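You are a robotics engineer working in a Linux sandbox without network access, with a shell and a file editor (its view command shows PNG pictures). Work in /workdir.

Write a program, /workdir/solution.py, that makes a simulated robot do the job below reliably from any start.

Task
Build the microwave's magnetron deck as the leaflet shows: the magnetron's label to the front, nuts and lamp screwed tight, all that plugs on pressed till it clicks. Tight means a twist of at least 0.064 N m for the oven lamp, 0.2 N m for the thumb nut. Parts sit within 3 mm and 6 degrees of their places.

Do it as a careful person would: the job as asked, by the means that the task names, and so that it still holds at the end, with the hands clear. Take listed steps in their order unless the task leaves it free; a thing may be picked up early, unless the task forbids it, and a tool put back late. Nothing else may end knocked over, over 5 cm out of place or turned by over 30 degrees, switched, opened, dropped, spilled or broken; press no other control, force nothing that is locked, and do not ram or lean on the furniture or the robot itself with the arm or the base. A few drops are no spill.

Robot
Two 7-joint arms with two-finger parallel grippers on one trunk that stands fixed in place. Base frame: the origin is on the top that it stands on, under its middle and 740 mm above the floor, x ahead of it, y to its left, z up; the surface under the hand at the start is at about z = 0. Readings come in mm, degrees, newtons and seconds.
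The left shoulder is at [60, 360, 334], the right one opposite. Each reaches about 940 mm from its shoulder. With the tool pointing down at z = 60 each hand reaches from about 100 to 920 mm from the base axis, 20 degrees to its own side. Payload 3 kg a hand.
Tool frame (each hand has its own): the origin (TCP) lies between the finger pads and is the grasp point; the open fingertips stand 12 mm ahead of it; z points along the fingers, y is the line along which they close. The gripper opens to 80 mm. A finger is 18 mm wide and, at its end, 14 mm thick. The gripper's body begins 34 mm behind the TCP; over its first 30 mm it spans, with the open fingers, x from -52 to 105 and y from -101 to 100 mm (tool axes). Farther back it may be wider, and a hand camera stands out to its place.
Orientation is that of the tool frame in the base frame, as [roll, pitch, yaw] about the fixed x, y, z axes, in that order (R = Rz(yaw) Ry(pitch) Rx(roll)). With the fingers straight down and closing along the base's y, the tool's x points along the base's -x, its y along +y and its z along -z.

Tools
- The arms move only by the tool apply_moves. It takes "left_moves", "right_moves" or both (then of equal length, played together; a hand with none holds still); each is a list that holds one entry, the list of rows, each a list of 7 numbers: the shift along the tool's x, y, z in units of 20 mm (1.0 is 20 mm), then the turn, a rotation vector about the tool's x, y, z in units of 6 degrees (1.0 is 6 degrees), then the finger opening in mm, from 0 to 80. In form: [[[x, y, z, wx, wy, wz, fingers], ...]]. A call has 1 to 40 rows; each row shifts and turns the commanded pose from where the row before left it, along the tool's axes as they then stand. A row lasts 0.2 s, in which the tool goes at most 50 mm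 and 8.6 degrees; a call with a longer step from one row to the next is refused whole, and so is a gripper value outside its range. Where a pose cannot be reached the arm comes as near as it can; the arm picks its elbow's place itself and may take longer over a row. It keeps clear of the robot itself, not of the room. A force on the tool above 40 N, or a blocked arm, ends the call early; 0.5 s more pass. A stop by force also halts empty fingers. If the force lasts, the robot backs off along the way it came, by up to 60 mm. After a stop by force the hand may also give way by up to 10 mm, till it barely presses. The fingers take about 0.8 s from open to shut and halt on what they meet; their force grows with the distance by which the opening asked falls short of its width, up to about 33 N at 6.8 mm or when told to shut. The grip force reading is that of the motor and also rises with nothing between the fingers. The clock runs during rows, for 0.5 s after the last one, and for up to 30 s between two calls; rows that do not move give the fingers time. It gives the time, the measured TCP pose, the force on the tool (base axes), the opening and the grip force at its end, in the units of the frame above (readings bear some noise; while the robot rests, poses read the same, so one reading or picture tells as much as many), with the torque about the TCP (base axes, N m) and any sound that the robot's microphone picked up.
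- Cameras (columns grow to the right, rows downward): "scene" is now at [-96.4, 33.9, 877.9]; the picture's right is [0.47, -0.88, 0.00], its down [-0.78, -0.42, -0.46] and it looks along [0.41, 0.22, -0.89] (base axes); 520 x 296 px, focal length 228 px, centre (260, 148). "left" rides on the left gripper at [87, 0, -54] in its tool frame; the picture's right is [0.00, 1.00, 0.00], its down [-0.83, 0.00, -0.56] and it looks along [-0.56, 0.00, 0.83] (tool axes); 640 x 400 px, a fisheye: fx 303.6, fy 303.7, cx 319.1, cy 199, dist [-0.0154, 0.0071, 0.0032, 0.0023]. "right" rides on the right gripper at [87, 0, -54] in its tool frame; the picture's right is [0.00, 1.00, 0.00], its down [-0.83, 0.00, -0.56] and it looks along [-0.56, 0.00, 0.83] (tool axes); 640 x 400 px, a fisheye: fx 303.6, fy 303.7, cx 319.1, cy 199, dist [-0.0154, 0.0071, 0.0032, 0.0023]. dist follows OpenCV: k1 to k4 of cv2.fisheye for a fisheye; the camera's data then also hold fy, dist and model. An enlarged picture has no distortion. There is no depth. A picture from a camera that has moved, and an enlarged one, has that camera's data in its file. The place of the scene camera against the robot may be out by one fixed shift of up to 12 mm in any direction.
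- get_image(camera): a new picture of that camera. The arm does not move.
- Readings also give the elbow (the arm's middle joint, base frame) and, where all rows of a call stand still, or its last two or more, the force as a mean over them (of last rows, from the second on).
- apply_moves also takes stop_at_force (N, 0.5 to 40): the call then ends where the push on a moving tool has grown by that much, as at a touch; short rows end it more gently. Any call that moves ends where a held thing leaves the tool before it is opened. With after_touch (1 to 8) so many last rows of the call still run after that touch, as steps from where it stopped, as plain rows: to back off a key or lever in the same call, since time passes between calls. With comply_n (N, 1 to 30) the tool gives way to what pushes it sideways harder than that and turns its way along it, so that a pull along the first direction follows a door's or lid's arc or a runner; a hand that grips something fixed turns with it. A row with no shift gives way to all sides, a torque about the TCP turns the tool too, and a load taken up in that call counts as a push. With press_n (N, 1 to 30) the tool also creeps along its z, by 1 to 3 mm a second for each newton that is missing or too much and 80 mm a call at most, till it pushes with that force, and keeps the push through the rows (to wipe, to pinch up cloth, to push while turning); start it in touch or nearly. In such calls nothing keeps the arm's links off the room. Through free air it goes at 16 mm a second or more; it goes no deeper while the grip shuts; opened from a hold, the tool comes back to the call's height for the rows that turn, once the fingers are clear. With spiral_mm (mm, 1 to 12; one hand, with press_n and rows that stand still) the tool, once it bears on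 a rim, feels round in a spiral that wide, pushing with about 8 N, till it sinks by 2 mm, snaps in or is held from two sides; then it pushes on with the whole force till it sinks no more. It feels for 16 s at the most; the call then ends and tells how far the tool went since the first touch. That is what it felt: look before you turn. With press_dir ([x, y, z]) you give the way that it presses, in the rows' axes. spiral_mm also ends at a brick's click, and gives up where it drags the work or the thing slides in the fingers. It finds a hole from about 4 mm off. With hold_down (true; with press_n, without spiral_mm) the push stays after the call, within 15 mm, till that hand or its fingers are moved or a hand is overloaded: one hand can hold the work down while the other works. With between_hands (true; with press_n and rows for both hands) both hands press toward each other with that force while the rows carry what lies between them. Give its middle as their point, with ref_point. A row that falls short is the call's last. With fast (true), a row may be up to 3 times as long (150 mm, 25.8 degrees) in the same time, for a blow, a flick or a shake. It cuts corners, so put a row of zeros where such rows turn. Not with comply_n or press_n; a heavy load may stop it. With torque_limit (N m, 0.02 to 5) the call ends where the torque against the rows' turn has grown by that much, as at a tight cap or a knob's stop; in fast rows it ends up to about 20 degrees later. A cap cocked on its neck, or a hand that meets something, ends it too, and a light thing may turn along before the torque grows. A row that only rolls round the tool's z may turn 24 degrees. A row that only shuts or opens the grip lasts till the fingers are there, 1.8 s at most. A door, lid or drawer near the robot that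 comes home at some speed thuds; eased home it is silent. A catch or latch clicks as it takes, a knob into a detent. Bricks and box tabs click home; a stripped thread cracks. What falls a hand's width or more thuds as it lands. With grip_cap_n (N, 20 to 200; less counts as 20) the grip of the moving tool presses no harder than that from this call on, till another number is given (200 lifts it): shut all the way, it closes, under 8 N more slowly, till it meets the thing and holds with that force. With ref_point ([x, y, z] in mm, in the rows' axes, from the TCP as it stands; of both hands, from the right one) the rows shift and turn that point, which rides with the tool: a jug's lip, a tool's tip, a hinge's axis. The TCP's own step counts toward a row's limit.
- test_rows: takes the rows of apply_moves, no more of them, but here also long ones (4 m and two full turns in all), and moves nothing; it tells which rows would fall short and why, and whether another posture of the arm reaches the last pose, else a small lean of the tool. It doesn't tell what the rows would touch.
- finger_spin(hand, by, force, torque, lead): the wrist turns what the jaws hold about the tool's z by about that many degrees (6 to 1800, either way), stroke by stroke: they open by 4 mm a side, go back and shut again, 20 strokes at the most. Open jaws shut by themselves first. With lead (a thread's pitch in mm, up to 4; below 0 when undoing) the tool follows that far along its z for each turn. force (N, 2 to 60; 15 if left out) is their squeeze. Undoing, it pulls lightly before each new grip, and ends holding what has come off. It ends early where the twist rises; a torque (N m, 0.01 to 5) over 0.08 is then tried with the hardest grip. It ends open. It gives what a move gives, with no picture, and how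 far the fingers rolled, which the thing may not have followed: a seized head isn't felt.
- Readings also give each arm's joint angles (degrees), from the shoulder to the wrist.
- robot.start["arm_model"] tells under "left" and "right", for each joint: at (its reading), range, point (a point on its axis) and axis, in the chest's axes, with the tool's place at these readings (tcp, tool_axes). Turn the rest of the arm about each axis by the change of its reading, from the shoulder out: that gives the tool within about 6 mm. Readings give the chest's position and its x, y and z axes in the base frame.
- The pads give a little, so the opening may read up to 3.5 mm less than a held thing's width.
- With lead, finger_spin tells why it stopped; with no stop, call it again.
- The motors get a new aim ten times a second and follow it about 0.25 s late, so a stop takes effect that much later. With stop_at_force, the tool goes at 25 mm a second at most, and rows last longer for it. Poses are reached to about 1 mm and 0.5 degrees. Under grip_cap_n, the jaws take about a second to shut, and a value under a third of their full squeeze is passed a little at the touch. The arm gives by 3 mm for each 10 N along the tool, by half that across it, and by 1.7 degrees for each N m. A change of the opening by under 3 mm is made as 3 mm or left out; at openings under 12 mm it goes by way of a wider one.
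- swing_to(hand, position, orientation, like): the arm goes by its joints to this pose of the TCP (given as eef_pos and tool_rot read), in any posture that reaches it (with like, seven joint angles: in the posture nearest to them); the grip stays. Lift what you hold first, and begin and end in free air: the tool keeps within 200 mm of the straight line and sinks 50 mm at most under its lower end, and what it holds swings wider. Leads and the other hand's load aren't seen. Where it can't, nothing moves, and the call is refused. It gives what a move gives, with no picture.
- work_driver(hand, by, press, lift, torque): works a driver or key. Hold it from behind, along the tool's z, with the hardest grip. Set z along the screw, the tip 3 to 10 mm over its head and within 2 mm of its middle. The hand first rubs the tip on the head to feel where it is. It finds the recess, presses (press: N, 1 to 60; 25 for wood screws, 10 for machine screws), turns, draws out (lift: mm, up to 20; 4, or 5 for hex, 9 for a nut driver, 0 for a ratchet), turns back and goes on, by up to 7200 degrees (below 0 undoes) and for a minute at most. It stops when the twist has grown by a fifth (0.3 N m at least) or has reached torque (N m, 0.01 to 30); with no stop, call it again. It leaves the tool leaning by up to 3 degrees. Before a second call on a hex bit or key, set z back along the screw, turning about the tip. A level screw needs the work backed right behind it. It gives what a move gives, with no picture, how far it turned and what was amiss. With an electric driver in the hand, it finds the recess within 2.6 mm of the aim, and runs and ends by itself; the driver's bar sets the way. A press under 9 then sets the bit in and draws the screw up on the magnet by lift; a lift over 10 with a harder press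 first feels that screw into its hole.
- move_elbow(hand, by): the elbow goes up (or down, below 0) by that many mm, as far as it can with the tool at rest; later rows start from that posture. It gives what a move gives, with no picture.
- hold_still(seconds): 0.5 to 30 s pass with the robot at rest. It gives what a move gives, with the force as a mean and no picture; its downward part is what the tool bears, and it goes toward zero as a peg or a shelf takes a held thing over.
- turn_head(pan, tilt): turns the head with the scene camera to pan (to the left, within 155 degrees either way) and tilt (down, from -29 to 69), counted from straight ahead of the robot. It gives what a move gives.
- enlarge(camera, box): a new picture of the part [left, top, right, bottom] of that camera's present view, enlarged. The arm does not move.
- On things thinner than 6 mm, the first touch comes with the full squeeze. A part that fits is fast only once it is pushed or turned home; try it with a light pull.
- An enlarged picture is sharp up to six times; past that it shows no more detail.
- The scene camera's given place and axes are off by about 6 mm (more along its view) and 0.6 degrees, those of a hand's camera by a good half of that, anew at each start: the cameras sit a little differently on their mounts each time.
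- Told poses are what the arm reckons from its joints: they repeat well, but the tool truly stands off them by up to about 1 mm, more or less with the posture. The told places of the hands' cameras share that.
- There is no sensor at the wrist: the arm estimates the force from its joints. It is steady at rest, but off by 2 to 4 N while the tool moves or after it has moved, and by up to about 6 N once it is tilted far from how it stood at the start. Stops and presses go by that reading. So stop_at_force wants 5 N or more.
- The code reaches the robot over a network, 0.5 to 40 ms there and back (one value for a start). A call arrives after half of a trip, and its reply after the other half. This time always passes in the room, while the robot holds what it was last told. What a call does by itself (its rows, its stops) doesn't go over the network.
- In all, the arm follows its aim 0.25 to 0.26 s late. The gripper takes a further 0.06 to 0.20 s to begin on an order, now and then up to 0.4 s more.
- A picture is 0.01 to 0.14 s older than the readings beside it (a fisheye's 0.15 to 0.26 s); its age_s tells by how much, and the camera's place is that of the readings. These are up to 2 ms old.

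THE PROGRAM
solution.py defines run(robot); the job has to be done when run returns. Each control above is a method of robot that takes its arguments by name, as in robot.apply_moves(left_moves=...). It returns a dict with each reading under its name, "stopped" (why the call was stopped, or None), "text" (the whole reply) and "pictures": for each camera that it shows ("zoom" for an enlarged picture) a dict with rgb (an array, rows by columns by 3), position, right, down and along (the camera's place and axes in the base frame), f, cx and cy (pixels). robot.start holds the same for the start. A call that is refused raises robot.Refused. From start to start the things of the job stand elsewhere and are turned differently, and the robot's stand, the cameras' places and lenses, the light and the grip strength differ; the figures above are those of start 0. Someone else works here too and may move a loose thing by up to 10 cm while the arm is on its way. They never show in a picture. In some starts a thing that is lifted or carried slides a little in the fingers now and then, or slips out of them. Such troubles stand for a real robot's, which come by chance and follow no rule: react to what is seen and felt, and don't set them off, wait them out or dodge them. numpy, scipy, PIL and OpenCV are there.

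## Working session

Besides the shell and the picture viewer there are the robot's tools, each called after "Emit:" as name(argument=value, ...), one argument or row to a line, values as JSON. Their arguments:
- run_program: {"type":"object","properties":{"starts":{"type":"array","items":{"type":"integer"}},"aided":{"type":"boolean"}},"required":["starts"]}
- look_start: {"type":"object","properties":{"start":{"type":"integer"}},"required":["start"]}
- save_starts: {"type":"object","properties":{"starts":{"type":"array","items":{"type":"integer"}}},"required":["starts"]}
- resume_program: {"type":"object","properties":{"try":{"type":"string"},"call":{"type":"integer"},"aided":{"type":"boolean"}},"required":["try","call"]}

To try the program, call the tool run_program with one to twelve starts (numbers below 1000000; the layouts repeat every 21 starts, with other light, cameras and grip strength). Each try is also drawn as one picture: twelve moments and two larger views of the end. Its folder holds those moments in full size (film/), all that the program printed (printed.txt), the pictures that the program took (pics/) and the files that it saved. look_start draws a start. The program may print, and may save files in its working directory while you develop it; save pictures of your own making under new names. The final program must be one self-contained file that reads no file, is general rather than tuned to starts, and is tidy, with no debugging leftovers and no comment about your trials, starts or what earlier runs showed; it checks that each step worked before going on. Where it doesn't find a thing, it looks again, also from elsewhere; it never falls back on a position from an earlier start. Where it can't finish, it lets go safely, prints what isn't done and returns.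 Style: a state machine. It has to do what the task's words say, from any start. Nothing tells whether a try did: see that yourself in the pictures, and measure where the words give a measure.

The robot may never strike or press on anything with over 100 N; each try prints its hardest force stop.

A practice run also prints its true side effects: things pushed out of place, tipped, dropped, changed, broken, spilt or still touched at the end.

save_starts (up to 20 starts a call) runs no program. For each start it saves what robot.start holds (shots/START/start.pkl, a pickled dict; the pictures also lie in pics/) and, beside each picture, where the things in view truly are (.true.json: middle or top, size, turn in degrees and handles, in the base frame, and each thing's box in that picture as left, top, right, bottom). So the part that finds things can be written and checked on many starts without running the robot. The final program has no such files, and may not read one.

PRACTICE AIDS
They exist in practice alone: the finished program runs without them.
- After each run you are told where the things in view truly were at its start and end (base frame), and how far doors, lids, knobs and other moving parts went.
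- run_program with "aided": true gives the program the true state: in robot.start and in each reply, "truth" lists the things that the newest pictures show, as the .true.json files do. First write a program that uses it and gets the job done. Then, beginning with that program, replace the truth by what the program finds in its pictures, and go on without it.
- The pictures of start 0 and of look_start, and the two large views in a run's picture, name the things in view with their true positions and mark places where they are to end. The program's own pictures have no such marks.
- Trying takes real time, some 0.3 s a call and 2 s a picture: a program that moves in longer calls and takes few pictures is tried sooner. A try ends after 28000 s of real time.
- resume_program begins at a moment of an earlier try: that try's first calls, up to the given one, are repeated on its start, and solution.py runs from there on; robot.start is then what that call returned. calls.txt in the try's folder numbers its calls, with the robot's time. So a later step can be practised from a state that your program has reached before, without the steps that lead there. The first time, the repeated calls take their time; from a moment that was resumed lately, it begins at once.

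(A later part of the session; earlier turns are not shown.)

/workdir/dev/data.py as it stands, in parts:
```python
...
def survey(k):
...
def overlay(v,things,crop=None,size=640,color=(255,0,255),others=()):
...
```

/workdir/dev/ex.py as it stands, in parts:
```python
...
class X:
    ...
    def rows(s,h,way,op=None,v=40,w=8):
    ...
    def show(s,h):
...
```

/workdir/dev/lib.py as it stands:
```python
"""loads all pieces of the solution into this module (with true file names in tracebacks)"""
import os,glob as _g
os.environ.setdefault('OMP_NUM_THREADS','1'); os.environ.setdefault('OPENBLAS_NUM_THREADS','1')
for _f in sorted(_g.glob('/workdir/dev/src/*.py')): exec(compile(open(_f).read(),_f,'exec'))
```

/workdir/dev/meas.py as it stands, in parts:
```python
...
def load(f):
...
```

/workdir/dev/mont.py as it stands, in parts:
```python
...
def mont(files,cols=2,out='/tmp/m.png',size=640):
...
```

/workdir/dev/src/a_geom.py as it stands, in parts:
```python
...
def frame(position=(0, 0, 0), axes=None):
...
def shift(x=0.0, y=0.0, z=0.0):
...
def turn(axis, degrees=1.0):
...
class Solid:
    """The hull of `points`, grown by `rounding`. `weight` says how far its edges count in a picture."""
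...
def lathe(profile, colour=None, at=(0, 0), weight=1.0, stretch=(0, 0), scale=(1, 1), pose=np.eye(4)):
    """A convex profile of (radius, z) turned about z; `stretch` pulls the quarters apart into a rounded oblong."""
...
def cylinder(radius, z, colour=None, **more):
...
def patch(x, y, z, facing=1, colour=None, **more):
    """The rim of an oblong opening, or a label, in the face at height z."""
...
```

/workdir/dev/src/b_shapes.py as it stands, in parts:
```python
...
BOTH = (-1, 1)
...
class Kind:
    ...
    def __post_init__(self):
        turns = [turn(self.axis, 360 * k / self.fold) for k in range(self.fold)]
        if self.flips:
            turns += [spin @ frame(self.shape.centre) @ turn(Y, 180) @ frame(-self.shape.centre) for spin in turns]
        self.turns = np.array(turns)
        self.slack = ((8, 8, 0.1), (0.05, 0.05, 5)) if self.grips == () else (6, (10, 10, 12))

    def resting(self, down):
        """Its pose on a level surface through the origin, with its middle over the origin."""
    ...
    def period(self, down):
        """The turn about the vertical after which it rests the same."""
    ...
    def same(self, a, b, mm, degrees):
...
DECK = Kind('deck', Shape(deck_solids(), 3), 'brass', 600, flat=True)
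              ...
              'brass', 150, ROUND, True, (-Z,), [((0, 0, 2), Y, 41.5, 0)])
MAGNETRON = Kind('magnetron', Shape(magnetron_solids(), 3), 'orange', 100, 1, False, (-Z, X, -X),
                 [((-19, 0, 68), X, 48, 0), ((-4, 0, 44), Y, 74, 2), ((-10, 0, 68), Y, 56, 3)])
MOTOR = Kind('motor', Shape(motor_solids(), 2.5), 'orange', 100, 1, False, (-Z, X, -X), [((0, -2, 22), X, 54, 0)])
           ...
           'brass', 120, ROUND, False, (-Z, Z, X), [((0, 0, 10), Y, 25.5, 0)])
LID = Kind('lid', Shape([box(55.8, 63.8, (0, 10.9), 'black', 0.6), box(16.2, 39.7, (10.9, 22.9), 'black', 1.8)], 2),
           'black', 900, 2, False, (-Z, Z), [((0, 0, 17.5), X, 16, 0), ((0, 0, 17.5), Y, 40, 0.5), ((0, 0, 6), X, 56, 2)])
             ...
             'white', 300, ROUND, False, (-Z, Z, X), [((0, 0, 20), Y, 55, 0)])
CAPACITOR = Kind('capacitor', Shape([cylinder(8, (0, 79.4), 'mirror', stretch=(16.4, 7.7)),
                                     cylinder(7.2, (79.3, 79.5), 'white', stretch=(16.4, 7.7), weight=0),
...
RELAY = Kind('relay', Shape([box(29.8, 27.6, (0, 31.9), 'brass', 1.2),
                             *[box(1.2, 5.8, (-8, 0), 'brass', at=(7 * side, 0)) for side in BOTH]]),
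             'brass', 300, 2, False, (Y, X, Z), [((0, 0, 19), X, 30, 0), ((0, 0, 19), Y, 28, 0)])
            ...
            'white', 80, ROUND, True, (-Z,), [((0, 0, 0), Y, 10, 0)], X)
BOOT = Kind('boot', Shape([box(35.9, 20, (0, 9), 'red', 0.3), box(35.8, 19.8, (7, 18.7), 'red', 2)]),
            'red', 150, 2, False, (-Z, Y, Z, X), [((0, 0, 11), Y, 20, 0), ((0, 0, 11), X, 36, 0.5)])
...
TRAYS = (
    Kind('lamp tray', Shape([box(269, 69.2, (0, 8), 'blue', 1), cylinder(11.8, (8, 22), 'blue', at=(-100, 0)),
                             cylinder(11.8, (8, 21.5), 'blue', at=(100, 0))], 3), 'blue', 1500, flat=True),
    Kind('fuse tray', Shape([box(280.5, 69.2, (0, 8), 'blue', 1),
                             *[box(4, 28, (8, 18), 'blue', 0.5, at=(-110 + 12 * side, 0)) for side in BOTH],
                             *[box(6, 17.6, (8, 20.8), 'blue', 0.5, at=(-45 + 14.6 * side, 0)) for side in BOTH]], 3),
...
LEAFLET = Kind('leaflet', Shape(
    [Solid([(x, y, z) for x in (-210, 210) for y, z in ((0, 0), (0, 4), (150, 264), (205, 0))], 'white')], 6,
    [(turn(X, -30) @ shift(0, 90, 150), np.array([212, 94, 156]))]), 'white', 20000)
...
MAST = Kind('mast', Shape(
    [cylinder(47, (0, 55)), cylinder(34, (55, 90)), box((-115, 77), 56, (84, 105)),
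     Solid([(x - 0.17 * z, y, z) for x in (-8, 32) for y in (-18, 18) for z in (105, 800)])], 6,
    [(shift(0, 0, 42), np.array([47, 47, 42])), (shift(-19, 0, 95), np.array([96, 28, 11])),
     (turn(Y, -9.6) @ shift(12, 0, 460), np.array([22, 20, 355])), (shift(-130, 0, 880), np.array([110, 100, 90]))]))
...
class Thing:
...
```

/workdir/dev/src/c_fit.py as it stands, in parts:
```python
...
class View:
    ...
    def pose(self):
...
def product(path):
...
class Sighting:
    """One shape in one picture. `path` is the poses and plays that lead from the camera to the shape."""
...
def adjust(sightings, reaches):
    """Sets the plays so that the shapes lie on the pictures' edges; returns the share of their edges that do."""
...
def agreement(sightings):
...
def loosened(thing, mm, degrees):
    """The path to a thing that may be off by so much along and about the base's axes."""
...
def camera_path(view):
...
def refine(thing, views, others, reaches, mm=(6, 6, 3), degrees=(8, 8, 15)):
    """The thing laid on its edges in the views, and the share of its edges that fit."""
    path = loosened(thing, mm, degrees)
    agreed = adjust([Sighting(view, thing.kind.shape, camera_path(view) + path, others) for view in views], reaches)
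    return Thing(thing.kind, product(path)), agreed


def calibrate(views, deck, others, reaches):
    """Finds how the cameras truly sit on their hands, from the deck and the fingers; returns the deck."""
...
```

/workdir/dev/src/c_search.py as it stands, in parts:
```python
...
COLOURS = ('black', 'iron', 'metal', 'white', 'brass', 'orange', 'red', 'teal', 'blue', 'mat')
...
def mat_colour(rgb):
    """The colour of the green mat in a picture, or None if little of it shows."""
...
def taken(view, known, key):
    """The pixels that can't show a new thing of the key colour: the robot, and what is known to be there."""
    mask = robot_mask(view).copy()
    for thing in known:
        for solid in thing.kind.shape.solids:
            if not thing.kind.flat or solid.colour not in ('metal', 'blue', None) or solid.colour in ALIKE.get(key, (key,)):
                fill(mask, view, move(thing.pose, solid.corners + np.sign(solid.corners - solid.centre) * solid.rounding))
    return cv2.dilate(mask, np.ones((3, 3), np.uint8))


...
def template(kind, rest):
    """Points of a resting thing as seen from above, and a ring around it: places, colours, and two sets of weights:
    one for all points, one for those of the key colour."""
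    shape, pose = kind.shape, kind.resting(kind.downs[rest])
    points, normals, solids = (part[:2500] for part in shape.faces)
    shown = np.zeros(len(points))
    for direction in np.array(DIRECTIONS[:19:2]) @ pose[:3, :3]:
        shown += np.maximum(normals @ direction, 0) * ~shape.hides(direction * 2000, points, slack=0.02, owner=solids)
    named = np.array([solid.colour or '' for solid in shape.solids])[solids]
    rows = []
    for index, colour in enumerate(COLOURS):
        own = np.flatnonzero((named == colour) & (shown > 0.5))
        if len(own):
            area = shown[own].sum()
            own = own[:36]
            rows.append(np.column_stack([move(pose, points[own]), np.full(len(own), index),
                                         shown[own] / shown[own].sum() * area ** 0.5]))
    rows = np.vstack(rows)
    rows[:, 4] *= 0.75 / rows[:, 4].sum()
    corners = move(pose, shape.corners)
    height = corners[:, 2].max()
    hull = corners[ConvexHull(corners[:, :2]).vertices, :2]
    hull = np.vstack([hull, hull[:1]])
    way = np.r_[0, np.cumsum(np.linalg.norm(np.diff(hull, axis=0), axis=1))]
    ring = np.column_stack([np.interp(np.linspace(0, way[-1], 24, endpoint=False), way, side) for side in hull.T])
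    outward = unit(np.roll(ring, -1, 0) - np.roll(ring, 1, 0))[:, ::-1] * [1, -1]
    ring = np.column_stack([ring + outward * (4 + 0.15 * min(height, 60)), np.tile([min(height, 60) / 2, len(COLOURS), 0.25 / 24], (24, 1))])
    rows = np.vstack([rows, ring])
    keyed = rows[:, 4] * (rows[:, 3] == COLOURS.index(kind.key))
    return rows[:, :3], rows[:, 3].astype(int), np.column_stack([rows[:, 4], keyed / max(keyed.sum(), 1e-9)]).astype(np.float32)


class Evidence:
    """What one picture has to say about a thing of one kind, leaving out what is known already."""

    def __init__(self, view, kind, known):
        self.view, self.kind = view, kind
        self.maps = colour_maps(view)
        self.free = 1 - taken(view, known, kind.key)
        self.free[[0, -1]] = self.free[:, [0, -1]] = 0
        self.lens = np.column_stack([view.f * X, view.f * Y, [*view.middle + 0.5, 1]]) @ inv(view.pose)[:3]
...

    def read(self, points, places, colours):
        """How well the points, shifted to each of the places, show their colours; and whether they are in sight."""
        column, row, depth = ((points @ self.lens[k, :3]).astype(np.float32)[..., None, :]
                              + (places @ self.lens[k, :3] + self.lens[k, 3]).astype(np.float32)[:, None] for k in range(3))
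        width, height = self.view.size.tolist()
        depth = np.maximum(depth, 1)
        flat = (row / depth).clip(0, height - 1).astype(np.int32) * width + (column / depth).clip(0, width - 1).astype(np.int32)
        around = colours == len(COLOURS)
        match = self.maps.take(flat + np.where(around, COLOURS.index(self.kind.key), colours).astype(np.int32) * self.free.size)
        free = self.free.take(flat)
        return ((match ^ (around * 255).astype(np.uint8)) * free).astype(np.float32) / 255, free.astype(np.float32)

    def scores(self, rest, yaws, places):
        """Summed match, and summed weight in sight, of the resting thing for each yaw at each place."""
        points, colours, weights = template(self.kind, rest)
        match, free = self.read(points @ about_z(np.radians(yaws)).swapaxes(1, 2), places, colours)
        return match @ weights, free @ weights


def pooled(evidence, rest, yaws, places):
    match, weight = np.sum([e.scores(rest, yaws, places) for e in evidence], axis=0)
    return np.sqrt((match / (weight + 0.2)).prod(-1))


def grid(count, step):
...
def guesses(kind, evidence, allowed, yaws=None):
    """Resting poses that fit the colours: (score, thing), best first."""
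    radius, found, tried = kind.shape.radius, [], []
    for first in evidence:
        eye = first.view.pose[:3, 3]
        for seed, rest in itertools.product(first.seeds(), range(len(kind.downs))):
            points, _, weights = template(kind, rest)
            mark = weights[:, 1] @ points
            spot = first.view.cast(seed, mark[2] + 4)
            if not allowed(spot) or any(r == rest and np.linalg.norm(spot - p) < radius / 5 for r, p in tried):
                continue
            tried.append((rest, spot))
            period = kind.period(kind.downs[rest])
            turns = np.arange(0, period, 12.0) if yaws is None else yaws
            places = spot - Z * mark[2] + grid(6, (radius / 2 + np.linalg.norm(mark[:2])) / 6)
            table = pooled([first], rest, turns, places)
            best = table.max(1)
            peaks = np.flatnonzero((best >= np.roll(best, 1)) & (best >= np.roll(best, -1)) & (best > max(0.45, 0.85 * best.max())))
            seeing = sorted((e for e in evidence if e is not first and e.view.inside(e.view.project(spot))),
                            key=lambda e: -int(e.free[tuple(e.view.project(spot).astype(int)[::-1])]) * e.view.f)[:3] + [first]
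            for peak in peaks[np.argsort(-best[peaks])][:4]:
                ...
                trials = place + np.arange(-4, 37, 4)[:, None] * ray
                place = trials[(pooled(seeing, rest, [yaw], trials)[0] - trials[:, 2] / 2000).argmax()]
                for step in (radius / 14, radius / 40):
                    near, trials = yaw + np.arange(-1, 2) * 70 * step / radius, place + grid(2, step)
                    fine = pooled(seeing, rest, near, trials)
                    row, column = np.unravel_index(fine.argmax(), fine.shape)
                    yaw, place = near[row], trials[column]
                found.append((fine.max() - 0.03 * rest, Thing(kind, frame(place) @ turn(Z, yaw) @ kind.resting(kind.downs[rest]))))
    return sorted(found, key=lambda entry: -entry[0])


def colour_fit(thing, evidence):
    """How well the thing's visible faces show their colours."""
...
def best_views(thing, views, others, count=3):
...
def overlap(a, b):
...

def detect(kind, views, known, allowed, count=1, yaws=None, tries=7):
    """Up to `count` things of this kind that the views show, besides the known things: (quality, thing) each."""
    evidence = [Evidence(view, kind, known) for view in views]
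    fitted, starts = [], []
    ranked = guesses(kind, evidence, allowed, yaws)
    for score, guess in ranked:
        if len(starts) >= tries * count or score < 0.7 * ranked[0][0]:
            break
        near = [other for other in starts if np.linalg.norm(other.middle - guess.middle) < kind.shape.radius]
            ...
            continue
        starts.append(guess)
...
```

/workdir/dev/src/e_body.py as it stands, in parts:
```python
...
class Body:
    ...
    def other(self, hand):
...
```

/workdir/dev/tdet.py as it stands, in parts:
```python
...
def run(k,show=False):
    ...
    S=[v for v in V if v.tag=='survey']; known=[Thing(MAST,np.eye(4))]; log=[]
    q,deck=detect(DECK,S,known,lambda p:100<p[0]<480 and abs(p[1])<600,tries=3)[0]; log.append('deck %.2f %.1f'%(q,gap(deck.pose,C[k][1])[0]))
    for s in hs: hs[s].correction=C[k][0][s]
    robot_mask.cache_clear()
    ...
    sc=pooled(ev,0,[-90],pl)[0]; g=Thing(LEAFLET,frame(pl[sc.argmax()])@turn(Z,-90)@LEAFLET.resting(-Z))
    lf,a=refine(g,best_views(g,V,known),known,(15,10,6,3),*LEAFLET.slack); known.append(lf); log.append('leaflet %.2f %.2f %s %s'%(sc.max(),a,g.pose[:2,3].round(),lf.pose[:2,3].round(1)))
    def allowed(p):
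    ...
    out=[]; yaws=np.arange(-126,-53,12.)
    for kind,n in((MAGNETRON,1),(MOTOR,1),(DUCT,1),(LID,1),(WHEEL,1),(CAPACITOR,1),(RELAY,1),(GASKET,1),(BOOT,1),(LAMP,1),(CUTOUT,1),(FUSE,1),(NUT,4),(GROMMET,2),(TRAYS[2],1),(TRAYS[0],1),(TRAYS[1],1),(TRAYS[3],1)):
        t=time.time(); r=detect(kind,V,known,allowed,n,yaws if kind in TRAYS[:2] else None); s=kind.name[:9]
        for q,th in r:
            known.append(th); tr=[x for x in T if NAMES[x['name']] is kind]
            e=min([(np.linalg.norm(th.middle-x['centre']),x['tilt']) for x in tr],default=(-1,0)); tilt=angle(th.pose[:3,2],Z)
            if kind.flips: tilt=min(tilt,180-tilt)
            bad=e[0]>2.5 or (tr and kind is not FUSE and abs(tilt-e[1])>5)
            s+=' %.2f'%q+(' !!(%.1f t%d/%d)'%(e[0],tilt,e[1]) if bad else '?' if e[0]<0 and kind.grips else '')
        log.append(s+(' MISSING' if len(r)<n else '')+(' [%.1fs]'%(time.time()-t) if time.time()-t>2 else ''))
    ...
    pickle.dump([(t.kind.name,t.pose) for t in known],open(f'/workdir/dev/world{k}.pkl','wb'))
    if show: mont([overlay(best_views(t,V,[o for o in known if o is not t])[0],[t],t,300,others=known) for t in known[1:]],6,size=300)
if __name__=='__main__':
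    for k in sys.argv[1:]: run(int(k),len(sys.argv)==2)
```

```bash
cd /workdir/dev; python3 - <<'E'
s=open('src/c_search.py').read()
a=s.index("def detect(")
s=s[:a]+'''def narrowing(first, last):
    return np.geomspace(first, last, 2 + int(np.log(first / last) / 0.36))


def detect(kind, views, known, allowed, count=1, yaws=None, tries=7, finest=1.5):
    """Up to `count` things of this kind that the views show, besides the known things: (quality, thing) each."""
    evidence = [Evidence(view, kind, known) for view in views]
    fitted, starts = [], []
    ranked = guesses(kind, evidence, allowed, yaws)
    for score, guess in ranked:
        if len(starts) >= tries * count or score < 0.7 * ranked[0][0]:
            break
        near = [other for other in starts if np.linalg.norm(other.middle - guess.middle) < kind.shape.radius]
        seeing = best_views(guess, views, known)
        if not seeing or len(near) > 0.7 * tries or any(kind.same(guess.pose, other.pose, kind.shape.radius / 4, 20) for other in near):
            continue
        starts.append(guess)
        thing, sightings = refine(guess, seeing, known, narrowing(2.5 + kind.shape.radius / 10, finest), *kind.slack)
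        quality = agreement(sightings) * colour_fit(thing, [e for e in evidence if e.view in seeing]) ** 0.5
        fitted.append(((quality - 0.15) * np.mean([s.weights.sum() for s in sightings]) ** 0.6, quality, thing))
    chosen = []
    for _, quality, thing in sorted(fitted, key=lambda entry: -entry[0]):
        rivals = [other for other in known + [t for _, t in chosen] if other.kind.flat == kind.flat]
        if len(chosen) < count and not any(overlap(other, thing) for other in rivals):
            chosen.append((quality, thing))
    return chosen


'''
open('src/c_search.py','w').write(s)
s=open('src/c_fit.py').read()
s=s.replace('''    """The thing laid on its edges in the views, and the share of its edges that fit."""
    path = loosened(thing, mm, degrees)
    agreed = adjust([Sighting(view, thing.kind.shape, camera_path(view) + path, others) for view in views], reaches)
    return Thing(thing.kind, product(path)), agreed
''','''    """The thing laid on its edges in the views, and its sightings."""
    path = loosened(thing, mm, degrees)
    sightings = [Sighting(view, thing.kind.shape, camera_path(view) + path, others) for view in views]
    adjust(sightings, reaches)
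    return Thing(thing.kind, product(path)), sightings
''')
open('src/c_fit.py','w').write(s)
s=open('src/b_shapes.py').read()
s=s.replace("""[Solid([(x, y, z) for x in (-210, 210) for y, z in ((0, 0), (0, 4), (150, 264), (205, 0))], 'white')], 6,""","""[Solid([(x, y, z) for x in (-210, 210) for y, z in ((0, 0), (0, 4), (150, 264), (152, 262))], 'white')], 6,""")
s=s.replace("cylinder(8, (0, 79.4), 'mirror', stretch=(16.4, 7.7)),","cylinder(8, (0, 79.4), 'mirror', stretch=(16.4, 7.7)),")
s=s.replace("*[box(1.2, 5.8, (-8, 0), 'brass', at=(7 * side, 0)) for side in BOTH]","*[box(1.2, 5.8, (-8, 0), 'brass', weight=2, at=(7 * side, 0)) for side in BOTH]")
s=s.replace("box(16.2, 39.7, (10.9, 22.9), 'black', 1.8)], 2),","box(16.2, 39.7, (10.9, 22.9), 'black', 1.8),\n                         patch(50, 58, 0, -1)], 2),")
s=s.replace("box(35.8, 19.8, (7, 18.7), 'red', 2)]),","box(35.8, 19.8, (7, 18.7), 'red', 2),\n                           patch(30, 14, 0, -1)]),")
s=s.replace("self.slack = ((8, 8, 0.1), (0.05, 0.05, 5)) if self.grips == () else (6, (10, 10, 12))","self.slack = (8, (10, 10, 12)) if self.grips else ((20, 20, 0.1), (0.05, 0.05, 6))")
open('src/b_shapes.py','w').write(s)
s=open('tdet.py').read()
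s=s.replace("(15,10,6,3),*LEAFLET.slack); known","narrowing(25,3),*LEAFLET.slack); a=agreement(a); known")
s=s.replace("in((MAGNETRON,1),","in((TRAYS[2],1),(TRAYS[0],1),(TRAYS[1],1),(MAGNETRON,1),").replace(",(TRAYS[2],1),(TRAYS[0],1),(TRAYS[1],1),(TRAYS[3],1))",",(TRAYS[3],1))")
s=s.replace("tries=3)","tries=3,finest=4)").replace("bad=e[0]>2.5","bad=e[0]>5").replace("else '?' if e[0]<0 and kind.grips else ''","else ''")
s=s.replace("if show: mont([overlay(best_views(t,V,[o for o in known if o is not t])[0],[t],t,300,others=known) for t in known[1:]],6,size=300)",
"""for t in known[1:]:
        if t in badl or show:
            for i,v in enumerate(best_views(t,V,[o for o in known if o is not t])[:1 if show else 2]): cv2.imwrite(f'/tmp/det/{k}_{t.kind.name}{known.index(t)}_{i}.png',overlay(v,[t],t,300,others=known))""")
s=s.replace("out=[];","badl=[];").replace("            s+=' %.2f'%q","            if bad or q<0.3 and kind is not TRAYS[3]: badl.append(th)\n            s+=' %.2f'%q").replace("len(sys.argv)==2","False")
open('tdet.py','w').write(s)
E
cat > all.sh <<'E'
rm -rf /tmp/det; mkdir /tmp/det; python3 tdet.py 0 1 2 3 4 > /tmp/a.txt & python3 tdet.py 5 6 7 8 9 >/tmp/b.txt; wait; cat /tmp/a.txt /tmp/b.txt; python3 mont.py 8 220 /tmp/det/*.png
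E
bash all.sh
```

```text
0 15s deck 0.67 1.4; leaflet 0.82 0.71 [534. 250.] [530.2 249.9]; nut tray 0.43; lamp tray 0.51; fuse tray 0.40; magnetron 0.51; motor 0.62; duct 0.45; lid 0.54; wheel 0.64; capacitor 0.38; relay 0.43 !!(8.8 t82/98); gasket 0.69; boot 0.52; lamp 0.61; cutout 0.54; fuse 0.62; nut 0.55 0.44 0.43 0.43; grommet 0.72 0.57; magnetron 0.14
1 14s deck 0.65 3.4; leaflet 0.77 0.72 [534.  58.] [530.9  49.7]; nut tray 0.43; lamp tray 0.44; fuse tray 0.31; magnetron 0.25 !!(10.7 t5/14); motor 0.63; duct 0.39; lid 0.49; wheel 0.62; capacitor 0.43; relay 0.54; gasket 0.53; boot 0.47; lamp 0.61; cutout 0.61; fuse 0.57; nut 0.57 0.56 0.55 0.54; grommet 0.68 0.65; magnetron 0.47
2 13s deck 0.66 5.5; leaflet 0.78 0.76 [534.  39.] [530.4  49.1]; nut tray 0.41; lamp tray 0.50; fuse tray 0.14; magnetron 0.10 !!(45.7 t89/0); motor 0.68; duct 0.43; lid 0.45; wheel 0.65; capacitor 0.36; relay 0.36 !!(6.3 t89/90); gasket 0.62; boot 0.54; lamp 0.44; cutout 0.52; fuse 0.53; nut 0.53 0.52 0.51 0.50; grommet 0.53 0.46; magnetron 0.28
3 10s deck 0.50 1.4; leaflet 0.79 0.75 [534. 234.] [531.6 250.2]; nut tray 0.43; lamp tray 0.52; fuse tray 0.51; magnetron 0.49; motor 0.57; duct 0.45; lid 0.53; wheel 0.52; capacitor 0.44; relay 0.53; gasket 0.58; boot 0.59; lamp 0.56; cutout 0.51; fuse 0.67; nut 0.41 !!(3.5 t11/0) 0.38 0.37 0.37 !!(3.5 t6/0); grommet 0.60 0.59; magnetron 0.17
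4 10s deck 0.12 9.8; leaflet 0.80 0.78 [534. 135.] [530.1 149.4]; nut tray 0.42; lamp tray 0.56; fuse tray 0.59; magnetron 0.49; motor 0.54; duct 0.43; lid 0.55; wheel 0.49; capacitor 0.45; relay 0.56; gasket 0.59; boot 0.49; lamp 0.20; cutout 0.58; fuse 0.61; nut 0.54 0.53 0.47 0.28 !!(3.0 t75/0); grommet 0.71 0.64; magnetron 0.09
5 16s deck 0.72 0.9; leaflet 0.77 0.66 [534.  49.] [531.5  48.4]; nut tray 0.39; lamp tray 0.43; fuse tray 0.39; magnetron 0.53; motor 0.64; duct 0.49; lid 0.60; wheel 0.43; capacitor 0.45; relay 0.33; gasket 0.53; boot 0.60; lamp 0.22; cutout 0.37 !!(3.5 t74/65); fuse 0.53; nut 0.47 !!(4.6 t7/0) 0.44 0.44 0.44; grommet 0.65 0.49; magnetron 0.02
6 14s deck 0.58 4.2; leaflet 0.79 0.70 [534. 134.] [530.6 149.8]; nut tray 0.35; lamp tray 0.50; fuse tray 0.16; magnetron 0.48; motor 0.70; duct 0.46; lid 0.48; wheel 0.58; capacitor 0.16 !!(485.3 t83/90); relay 0.64; gasket 0.67; boot 0.37; lamp 0.63; cutout 0.69; fuse 0.60; nut 0.63 0.61 0.60 0.59; grommet 0.74 0.71; magnetron 0.10
7 12s deck 0.10 29.6; leaflet 0.76 0.39 [534. 134.] [530.5 122.2]; nut tray 0.31; lamp tray 0.47; fuse tray 0.41; magnetron 0.53; motor 0.63; duct 0.42; lid 0.49; wheel 0.57; capacitor 0.31 !!(10.6 t3/0); relay 0.65; gasket 0.61; boot 0.39 !!(5.1 t1/0); lamp 0.26; cutout 0.48; fuse 0.37 !!(6.8 t2/9); nut 0.61 0.54 !!(7.2 t3/0) 0.48 !!(8.7 t2/0) 0.49; grommet 0.62 0.36 !!(1121.3 t76/0); magnetron 0.45
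8 10s deck 0.60 1.6; leaflet 0.80 0.75 [534. -49.] [531.4 -48.6]; nut tray 0.40; lamp tray 0.47; fuse tray 0.39; magnetron 0.50; motor 0.62; duct 0.50; lid 0.57; wheel 0.47; capacitor 0.51; relay 0.59; gasket 0.56; boot 0.59; lamp 0.25; cutout 0.54; fuse 0.72; nut 0.58 0.55 0.55 0.54; grommet 0.66 0.70; magnetron 0.14
9 10s deck 0.10 20.5; leaflet 0.79 0.43 [534. 308.] [531.4 308.1]; nut tray 0.41; lamp tray 0.44; fuse tray 0.55; magnetron 0.40; motor 0.64; duct 0.38; lid 0.54; wheel 0.59; capacitor 0.42; relay 0.60; gasket 0.63; boot 0.67; lamp 0.24; cutout 0.46; fuse 0.71; nut 0.56 0.54 0.44 0.44; grommet 0.69 0.59; magnetron 0.26
```

View /tmp/m.png

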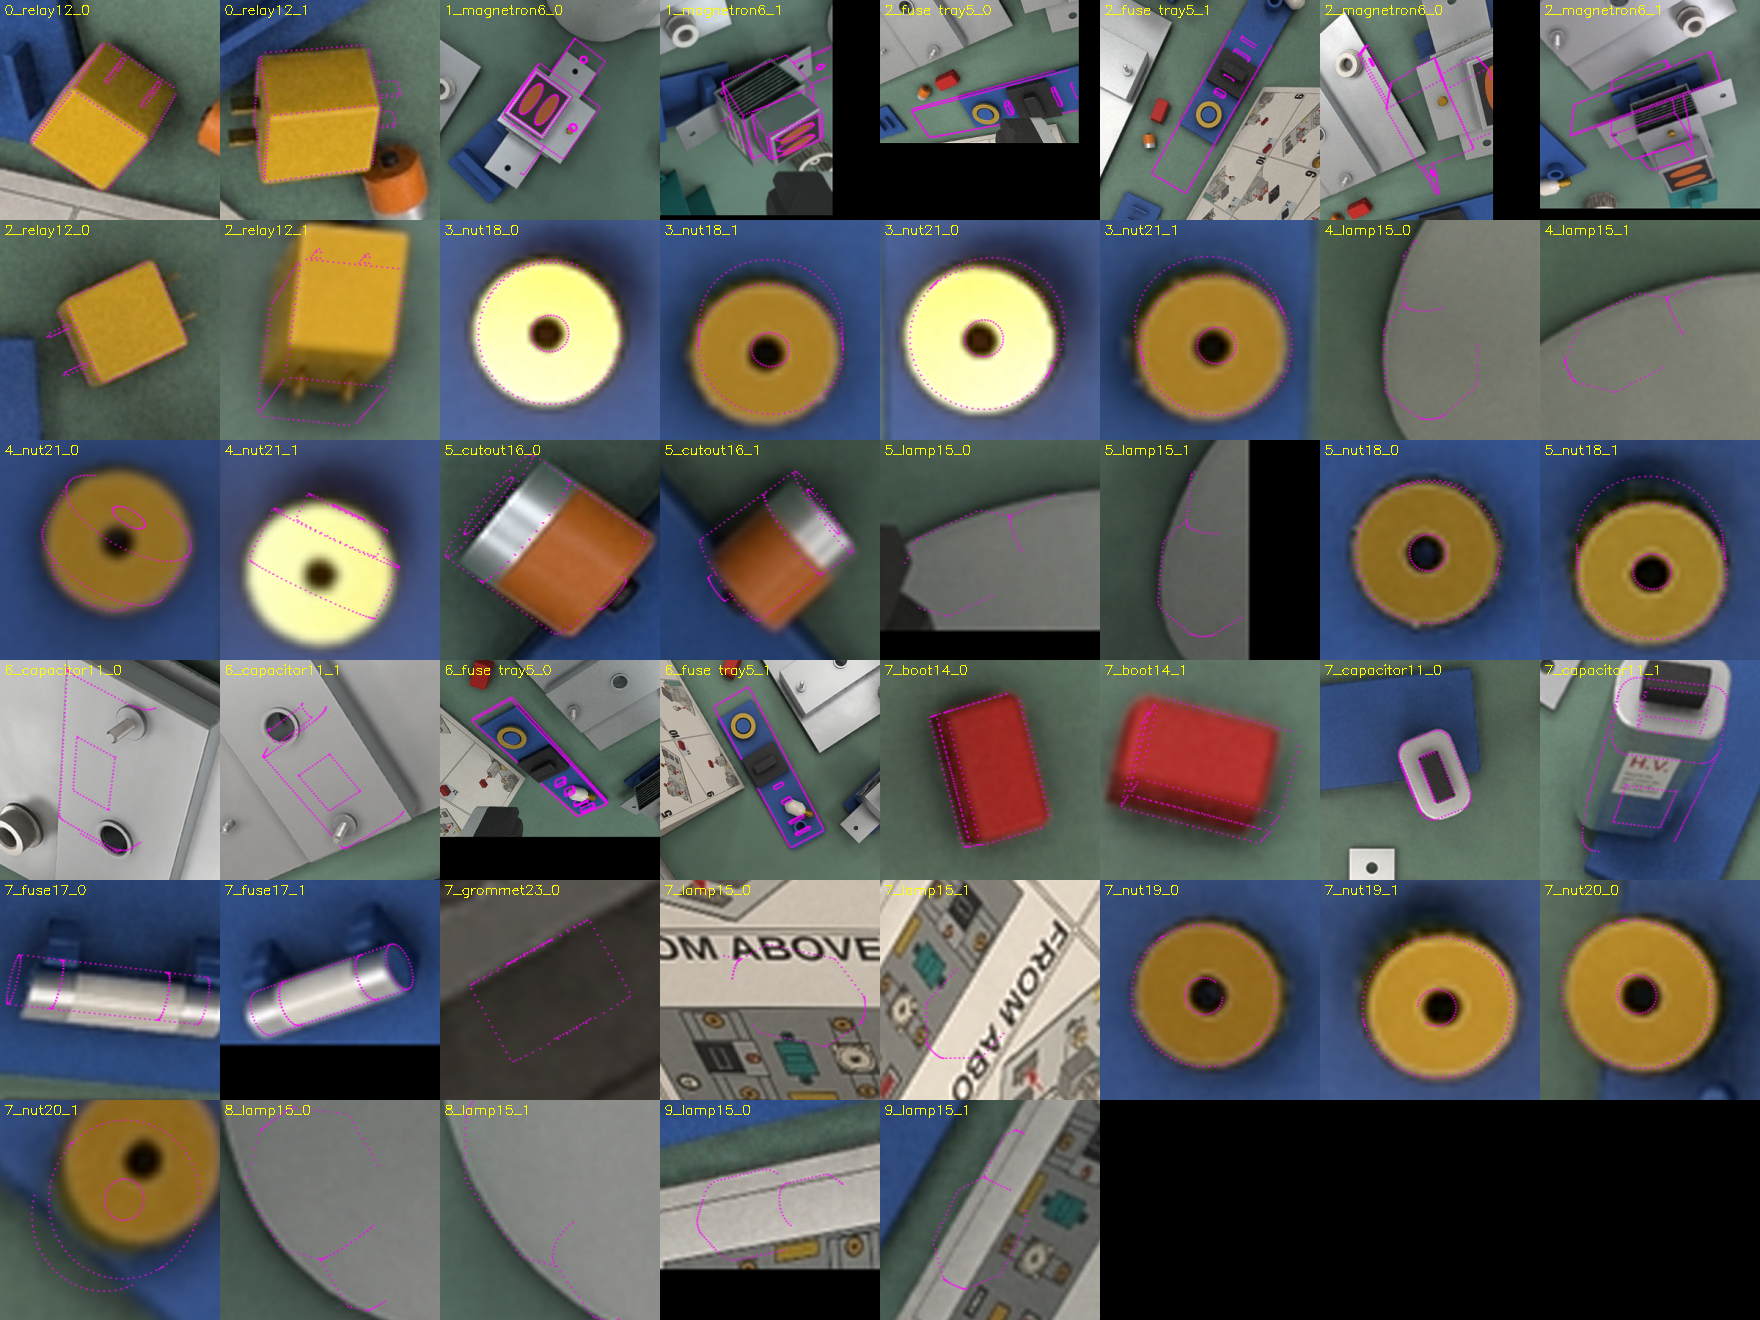

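```bash
cd /workdir/dev; python3 - <<'E'
s=open('src/c_search.py').read()
a=s.index("    keyed = rows[:, 4] *"); b=s.index("class Evidence")
s=s[:a]+'''    groups = rows[:, 4:] * (rows[:, 3:4] == np.unique(rows[:, 3]))
    return rows[:, :3], rows[:, 3].astype(int), (groups / groups.sum(0)).astype(np.float32), groups.sum(0)


'''+s[b:]
s=s.replace('''places, colours, and two sets of weights:
    one for all points, one for those of the key colour."""''','''their places and colours, each point's
    share in its colour, and each colour's share in the whole."""''')
s=s.replace("points, colours, weights = template(self.kind, rest)","points, colours, weights, _ = template(self.kind, rest)")
s=s.replace("""    return np.sqrt((match / (weight + 0.2)).prod(-1))
""","""    shares = template(evidence[0].kind, rest)[3] + 0.15
    return np.exp(np.log(0.05 + 0.95 * match / (weight + 0.15)) @ shares / shares.sum())
""")
s=s.replace("""            points, _, weights = template(kind, rest)
            mark = weights[:, 1] @ points
""","""            points, colours, weights, _ = template(kind, rest)
            mark = (weights.sum(1) * (colours == COLOURS.index(kind.key))) @ points
""")
s=s.replace("tries=7, finest","finest").replace("    fitted, starts = [], []\n","    fitted, starts, tries = [], [], 2 + 4 * len(kind.downs)\n")
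s=s.replace("score < 0.7 * ranked","score < 0.75 * ranked").replace("len(near) > 0.7 * tries","len(near) > 0.8 * tries")
s=s.replace("""    return cv2.dilate(mask, np.ones((3, 3), np.uint8))""","""    return cv2.dilate(mask, np.ones((3, 3), np.uint8))""")
open('src/c_search.py','w').write(s)
s=open('src/b_shapes.py').read()
s=s.replace("1, False, (-Z, X, -X),\n                 [((-19","1, False,\n                 (-Z, (0, 0.25, -1), (0, -0.25, -1), X, -X), [((-19")
s=s.replace("""(105, 800)])], 6,""","""(105, 800)]),
     *[lathe([(76, 0), (76, 20), (58, 140)], at=(25, 360 * side), stretch=(42, 8)) for side in BOTH]], 6,""")
s=s.replace("cylinder(8, (0, 79.4), 'mirror', stretch=(16.4, 7.7)),","cylinder(8, (0, 79.4), 'mirror', stretch=(16.4, 7.7)),")
open('src/b_shapes.py','w').write(s)
s=open('src/c_search.py').read()
s=s.replace("""    for index, colour in enumerate(COLOURS):
        own = np.flatnonzero((named == colour) & (shown > 0.5))""","""    named[(named == 'mirror') & (normals @ pose[2, :3] > 0.7)] = 'metal'
    for index, colour in enumerate(COLOURS):
        own = np.flatnonzero((named == colour) & (shown > 0.5))""")
open('src/c_search.py','w').write(s)
E
cat > t2.py <<'E'
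from data import *
import sys
C=pickle.load(open('/workdir/dev/calib.pkl','rb')); out={}; ims=[]
for k in map(int,sys.argv[1:]):
    V,hs,T=survey(k); t0=time.time()
    for s,h in hs.items(): h.mat=np.median([c for v in V if v.hand is h for c in [mat_colour(v.rgb)] if c is not None],0)
    S=[v for v in V if v.tag=='survey']; known=[Thing(MAST,np.eye(4))]
    sc,g=guesses(DECK,[Evidence(v,DECK,known) for v in S],lambda p:100<p[0]<480 and abs(p[1])<600)[0]
    tr=[t for t in T if t['name']=='magnetron deck'][0]; TP=shift(*tr['centre'][:2])@turn(Z,tr['yaw'])
    g=Thing(DECK,shift(z=-g.pose[2,3])@g.pose); e0=gap(g.pose,TP)
    F=[v for v in V if v.tag=='fingers']; D=[v for v in V if v.tag=='deck']
    d,a=calibrate(F+best_views(g,S,known,4),g,known,narrowing(20,4)); e1=gap(d.pose,TP)
    d,a=calibrate(F+D+best_views(g,S,known,4),d,known,narrowing(9,3)); d,a=calibrate(F+D+best_views(g,S,known,4),d,known,narrowing(2.5,.7))
    print(k,round(sc,2),np.round(e0,1),np.round(e1,1),np.round(gap(d.pose,TP),1),round(a,2),[np.round(gap(h.correction,C[k][0][s]),2) for s,h in hs.items()],[np.round(gap(h.correction,np.eye(4)),2) for s,h in hs.items()],'%.0fs'%(time.time()-t0))
    out[k]=({s:h.correction for s,h in hs.items()},d.pose)
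    if k in(4,7): ims+=[overlay(v,known+[d],None,450,others=[]) for v in S[3:5]+S[6:8]]
pickle.dump(out,open('calib2.pkl','wb')); mont(ims,4,size=450)
E
python3 t2.py 0 1 2 3 4 5 6 7 8 9
```

```text
0 0.84 [6.5 0.8] [0.8 0.4] [1.2 0.5] 0.58 [array([0.25, 0.1 ]), array([0.15, 0.07])] [array([2.98, 0.32]), array([4.11, 0.36])] 2s
1 0.86 [2.5 1.3] [0.5 0.2] [0.4 0.2] 0.59 [array([0.12, 0.06]), array([0.11, 0.06])] [array([4.04, 0.29]), array([7.32, 0.45])] 2s
2 0.75 [1.8 2.3] [1.  0.1] [0.8 0.1] 0.59 [array([1.09, 0.28]), array([0.69, 0.33])] [array([3.42, 0.33]), array([6.01, 0.26])] 2s
3 0.82 [6.5 1.8] [0.4 0.1] [0.8 0.1] 0.6 [array([0.45, 0.12]), array([0.21, 0.1 ])] [array([5.76, 0.31]), array([3.94, 0.19])] 2s
4 0.81 [1.2 0. ] [0.3 0.2] [0.3 0.2] 0.55 [array([0.59, 0.04]), array([0.04, 0.01])] [array([4.61, 0.7 ]), array([2.61, 0.44])] 2s
5 0.88 [4.1 0.8] [1.4 0. ] [0.6 0.1] 0.6 [array([0.29, 0.17]), array([0.31, 0.15])] [array([1.17, 0.18]), array([5.42, 0.26])] 2s
6 0.82 [4.6 1.3] [1.1 0.1] [0.7 0.1] 0.61 [array([0.25, 0.05]), array([0.03, 0.01])] [array([3.56, 0.52]), array([5.37, 0.34])] 2s
7 0.84 [8.4 1. ] [0.5 0.4] [0.7 0.3] 0.61 [array([0.67, 0.26]), array([0.21, 0.21])] [array([5.53, 0.46]), array([3.4 , 0.28])] 2s
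8 0.83 [4.2 1. ] [1.  0.1] [1.1 0.1] 0.58 [array([1.24, 0.18]), array([0.32, 0.15])] [array([3.66, 0.2 ]), array([9.  , 0.63])] 2s
9 0.69 [13.5 16. ] [11.2 15.4] [10.9 14.8] 0.16 [array([1.56, 0.69]), array([0.38, 0.24])] [array([4.67, 0.57]), array([2.43, 0.2 ])] 2s
```

```bash
cd /workdir/dev; python3 - <<'E'
s=open('src/c_search.py').read()
a=s.index("            period = kind.period"); b=s.index("    return sorted(found")
s=s[:a]+'''            turns = np.arange(0, kind.period(kind.downs[rest]), 12.0) if yaws is None else yaws
            places = spot - Z * (mark[2] + 4) + grid(6, (radius / 2 + np.linalg.norm(mark[:2])) / 6)
            places[:, 2] = 0 if kind.flat else 4
            seeing = [first] + sorted((e for e in evidence if e is not first), key=lambda e: -e.share(places))[:3]
            seeing = [e for e in seeing if e.share(places)]
            table = pooled(seeing if kind.flat else [first], rest, turns, places)
            best = table.max(1)
            peaks = np.flatnonzero((best >= np.roll(best, 1)) & (best >= np.roll(best, -1)) & (best > max(0.4, 0.85 * best.max())))
            for peak in peaks[np.argsort(-best[peaks])][:4]:
                place, yaw = places[table[peak].argmax()], turns[peak]
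                if not kind.flat:
                    ray = (place + Z * mark[2] - eye) / (place[2] + mark[2] - eye[2])
                    trials = place + np.arange(-4, 37, 4)[:, None] * ray
                    place = trials[(pooled(seeing, rest, [yaw], trials)[0] - trials[:, 2] / 2000).argmax()]
                for step in (radius / 14, radius / 40):
                    near, trials = yaw + np.arange(-1, 2) * 70 * step / radius, place + grid(2, step)
                    fine = pooled(seeing, rest, near, trials)
                    row, column = np.unravel_index(fine.argmax(), fine.shape)
                    yaw, place = near[row], trials[column]
                found.append((fine.max() - 0.02 * rest, Thing(kind, frame(place) @ turn(Z, yaw) @ kind.resting(kind.downs[rest]))))
'''+s[b:]
s=s.replace('''    def read(self, points, places, colours):''','''    def share(self, places):
        """The share of the places that are in sight, weighted by how large they show."""
        distance = np.linalg.norm(places.mean(0) - self.view.pose[:3, 3])
        return self.read(np.zeros((1, 3)), places, np.zeros(1, int))[1].mean() * self.view.f / distance

    def read(self, points, places, colours):''')
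s=s.replace("seeing = [e for e in seeing if e.share(places)]","seeing = [e for e in seeing if e is first or e.share(places)]")
open('src/c_search.py','w').write(s)
s=open('tdet.py').read()
s=s.replace("calib.pkl","calib2.pkl")
a=s.index("    q,deck=detect"); b=s.index("    for s in hs: hs[s].corr"); s=s[:a]+s[b:]
s=s.replace("t=time.time(); r=detect(kind,V,known,allowed,n,yaws if kind in TRAYS[:2] else None);","""t=time.time()
        if kind in TRAYS[:2]: r=[max([x for kk in TRAYS[:2] if kk not in [o.kind for o in known] for x in detect(kk,V,known,allowed,1,yaws)],key=lambda x:x[0])]; kind=r[0][1].kind
        else: r=detect(kind,V,known,allowed,n)
        pass;""")
open('tdet.py','w').write(s)
E
python3 t2.py 0 1 2 3 4 5 6 7 8 9 | cut -c1-50; bash all.sh
```

```text
0 0.86 [4.5 1. ] [0.8 0.4] [1.2 0.5] 0.58 [array([
1 0.85 [3.5 0.2] [0.5 0.2] [0.4 0.2] 0.59 [array([
2 0.84 [4.5 0.3] [1.  0.1] [0.8 0.1] 0.59 [array([
3 0.86 [3.2 0.3] [0.4 0.1] [0.8 0.1] 0.6 [array([0
4 0.84 [4.9 0.3] [0.3 0.2] [0.3 0.2] 0.55 [array([
5 0.9 [3.8 1. ] [1.4 0. ] [0.6 0.1] 0.6 [array([0.
6 0.86 [1.5 1.3] [1.  0.1] [0.7 0.1] 0.61 [array([
7 0.86 [7. 1.] [0.5 0.4] [0.7 0.3] 0.61 [array([0.
8 0.82 [5.3 1. ] [1.  0.1] [1.1 0.1] 0.58 [array([
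9 0.87 [3.5 1. ] [0.9 0.2] [0.8 0.2] 0.6 [array([0
0 14s leaflet 0.77 0.47 [524. 300.] [530.3 304.3]; nut tray 0.42; lamp tray 0.56; fuse tray 0.52; magnetron 0.51; motor 0.62; duct 0.46; lid 0.39 !!(503.5 t7/0); wheel 0.64; capacitor 0.39; relay 0.43 !!(9.0 t81/98); gasket 0.69; boot 0.54; lamp 0.60; cutout 0.56; fuse 0.75; nut 0.57 0.53 0.45 0.45; grommet 0.72 0.61; magnetron 0.47
1 13s leaflet 0.74 0.67 [524.  48.] [531.7  49.1]; nut tray 0.43; fuse tray 0.51; lamp tray 0.43; magnetron 0.28 !!(8.1 t7/14); motor 0.63; duct 0.40; lid 0.49; wheel 0.62; capacitor 0.42; relay 0.55; gasket 0.53; boot 0.42; lamp 0.60; cutout 0.62; fuse 0.63; nut 0.57 0.56 0.56 0.54; grommet 0.68 0.66; magnetron 0.50
2 14s leaflet 0.74 0.46 [524. 119.] [530.4 118. ]; nut tray 0.45; fuse tray 0.60; lamp tray 0.46; magnetron 0.52; motor 0.70; duct 0.43; lid 0.53; wheel 0.67; capacitor 0.44; relay 0.57; gasket 0.62; boot 0.50; lamp 0.52; cutout 0.51; fuse 0.66; nut 0.58 0.58 0.57 0.56; grommet 0.71 0.54; magnetron 0.33
3 12s leaflet 0.77 0.47 [524. 324.] [531.1 320.1]; nut tray 0.44; lamp tray 0.52; fuse tray 0.50; magnetron 0.49; motor 0.57; duct 0.46; lid 0.53; wheel 0.52; capacitor 0.51; relay 0.57; gasket 0.58; boot 0.63; lamp 0.55; cutout 0.51; fuse 0.69; nut 0.44 0.42 0.41 0.42 !!(3.5 t11/0); grommet 0.65 0.62; magnetron 0.55
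4 13s leaflet 0.78 0.50 [524. 115.] [530.4 131.4]; nut tray 0.43; fuse tray 0.59; lamp tray 0.56; magnetron 0.49; motor 0.54; duct 0.43; lid 0.55; wheel 0.50; capacitor 0.45; relay 0.56; gasket 0.59; boot 0.49; lamp 0.69; cutout 0.57; fuse 0.61; nut 0.54 0.52 0.50 0.46; grommet 0.71 0.65; magnetron 0.52
5 15s leaflet 0.73 0.43 [534.   9.] [533.   24.5]; nut tray 0.38; lamp tray 0.53; fuse tray 0.50; magnetron 0.52; motor 0.64; duct 0.50; lid 0.61; wheel 0.43; capacitor 0.18 !!(593.0 t87/0); relay 0.34; gasket 0.61; boot 0.62 !!(1.4 t84/90); lamp 0.67; cutout 0.39 !!(4.3 t75/65); fuse 0.59; nut 0.53 0.52 0.52 0.49; grommet 0.65 0.52; magnetron 0.49
6 13s leaflet 0.77 0.43 [524. 114.] [530.9 119.8]; nut tray 0.47; fuse tray 0.57; lamp tray 0.49; magnetron 0.48; motor 0.70; duct 0.46; lid 0.53; wheel 0.58; capacitor 0.48; relay 0.65; gasket 0.65; boot 0.49; lamp 0.57; cutout 0.68; fuse 0.64; nut 0.64 0.61 0.60 0.60; grommet 0.75 0.73; magnetron 0.38
7 15s leaflet 0.73 0.44 [534. 134.] [530.9 120.7]; nut tray 0.42; fuse tray 0.56; lamp tray 0.34; magnetron 0.53; motor 0.64; duct 0.41; lid 0.54; wheel 0.57; capacitor 0.50 [2.1s]; relay 0.74; gasket 0.62; boot 0.49; lamp 0.67; cutout 0.48; fuse 0.63; nut 0.57 0.57 0.56 0.56; grommet 0.65 0.62; magnetron 0.50
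8 13s leaflet 0.77 0.78 [534. -49.] [531.3 -49.2]; nut tray 0.42; lamp tray 0.47; fuse tray 0.47; magnetron 0.49; motor 0.62; duct 0.50; lid 0.59; wheel 0.48; capacitor 0.11 !!(487.1 t86/0); relay 0.57; gasket 0.55; boot 0.58; lamp 0.58; cutout 0.53; fuse 0.68; nut 0.58 0.57 0.55 0.54; grommet 0.62 0.70; magnetron 0.56
9 15s leaflet 0.76 0.43 [524. 298.] [531.4 304.9]; nut tray 0.40; fuse tray 0.55; lamp tray 0.44; magnetron 0.40; motor 0.64; duct 0.39; lid 0.54; wheel 0.58; capacitor 0.46; relay 0.60; gasket 0.63; boot 0.68; lamp 0.62; cutout 0.44; fuse 0.74; nut 0.57 0.56 0.45 0.45; grommet 0.70 0.64; magnetron 0.13
```

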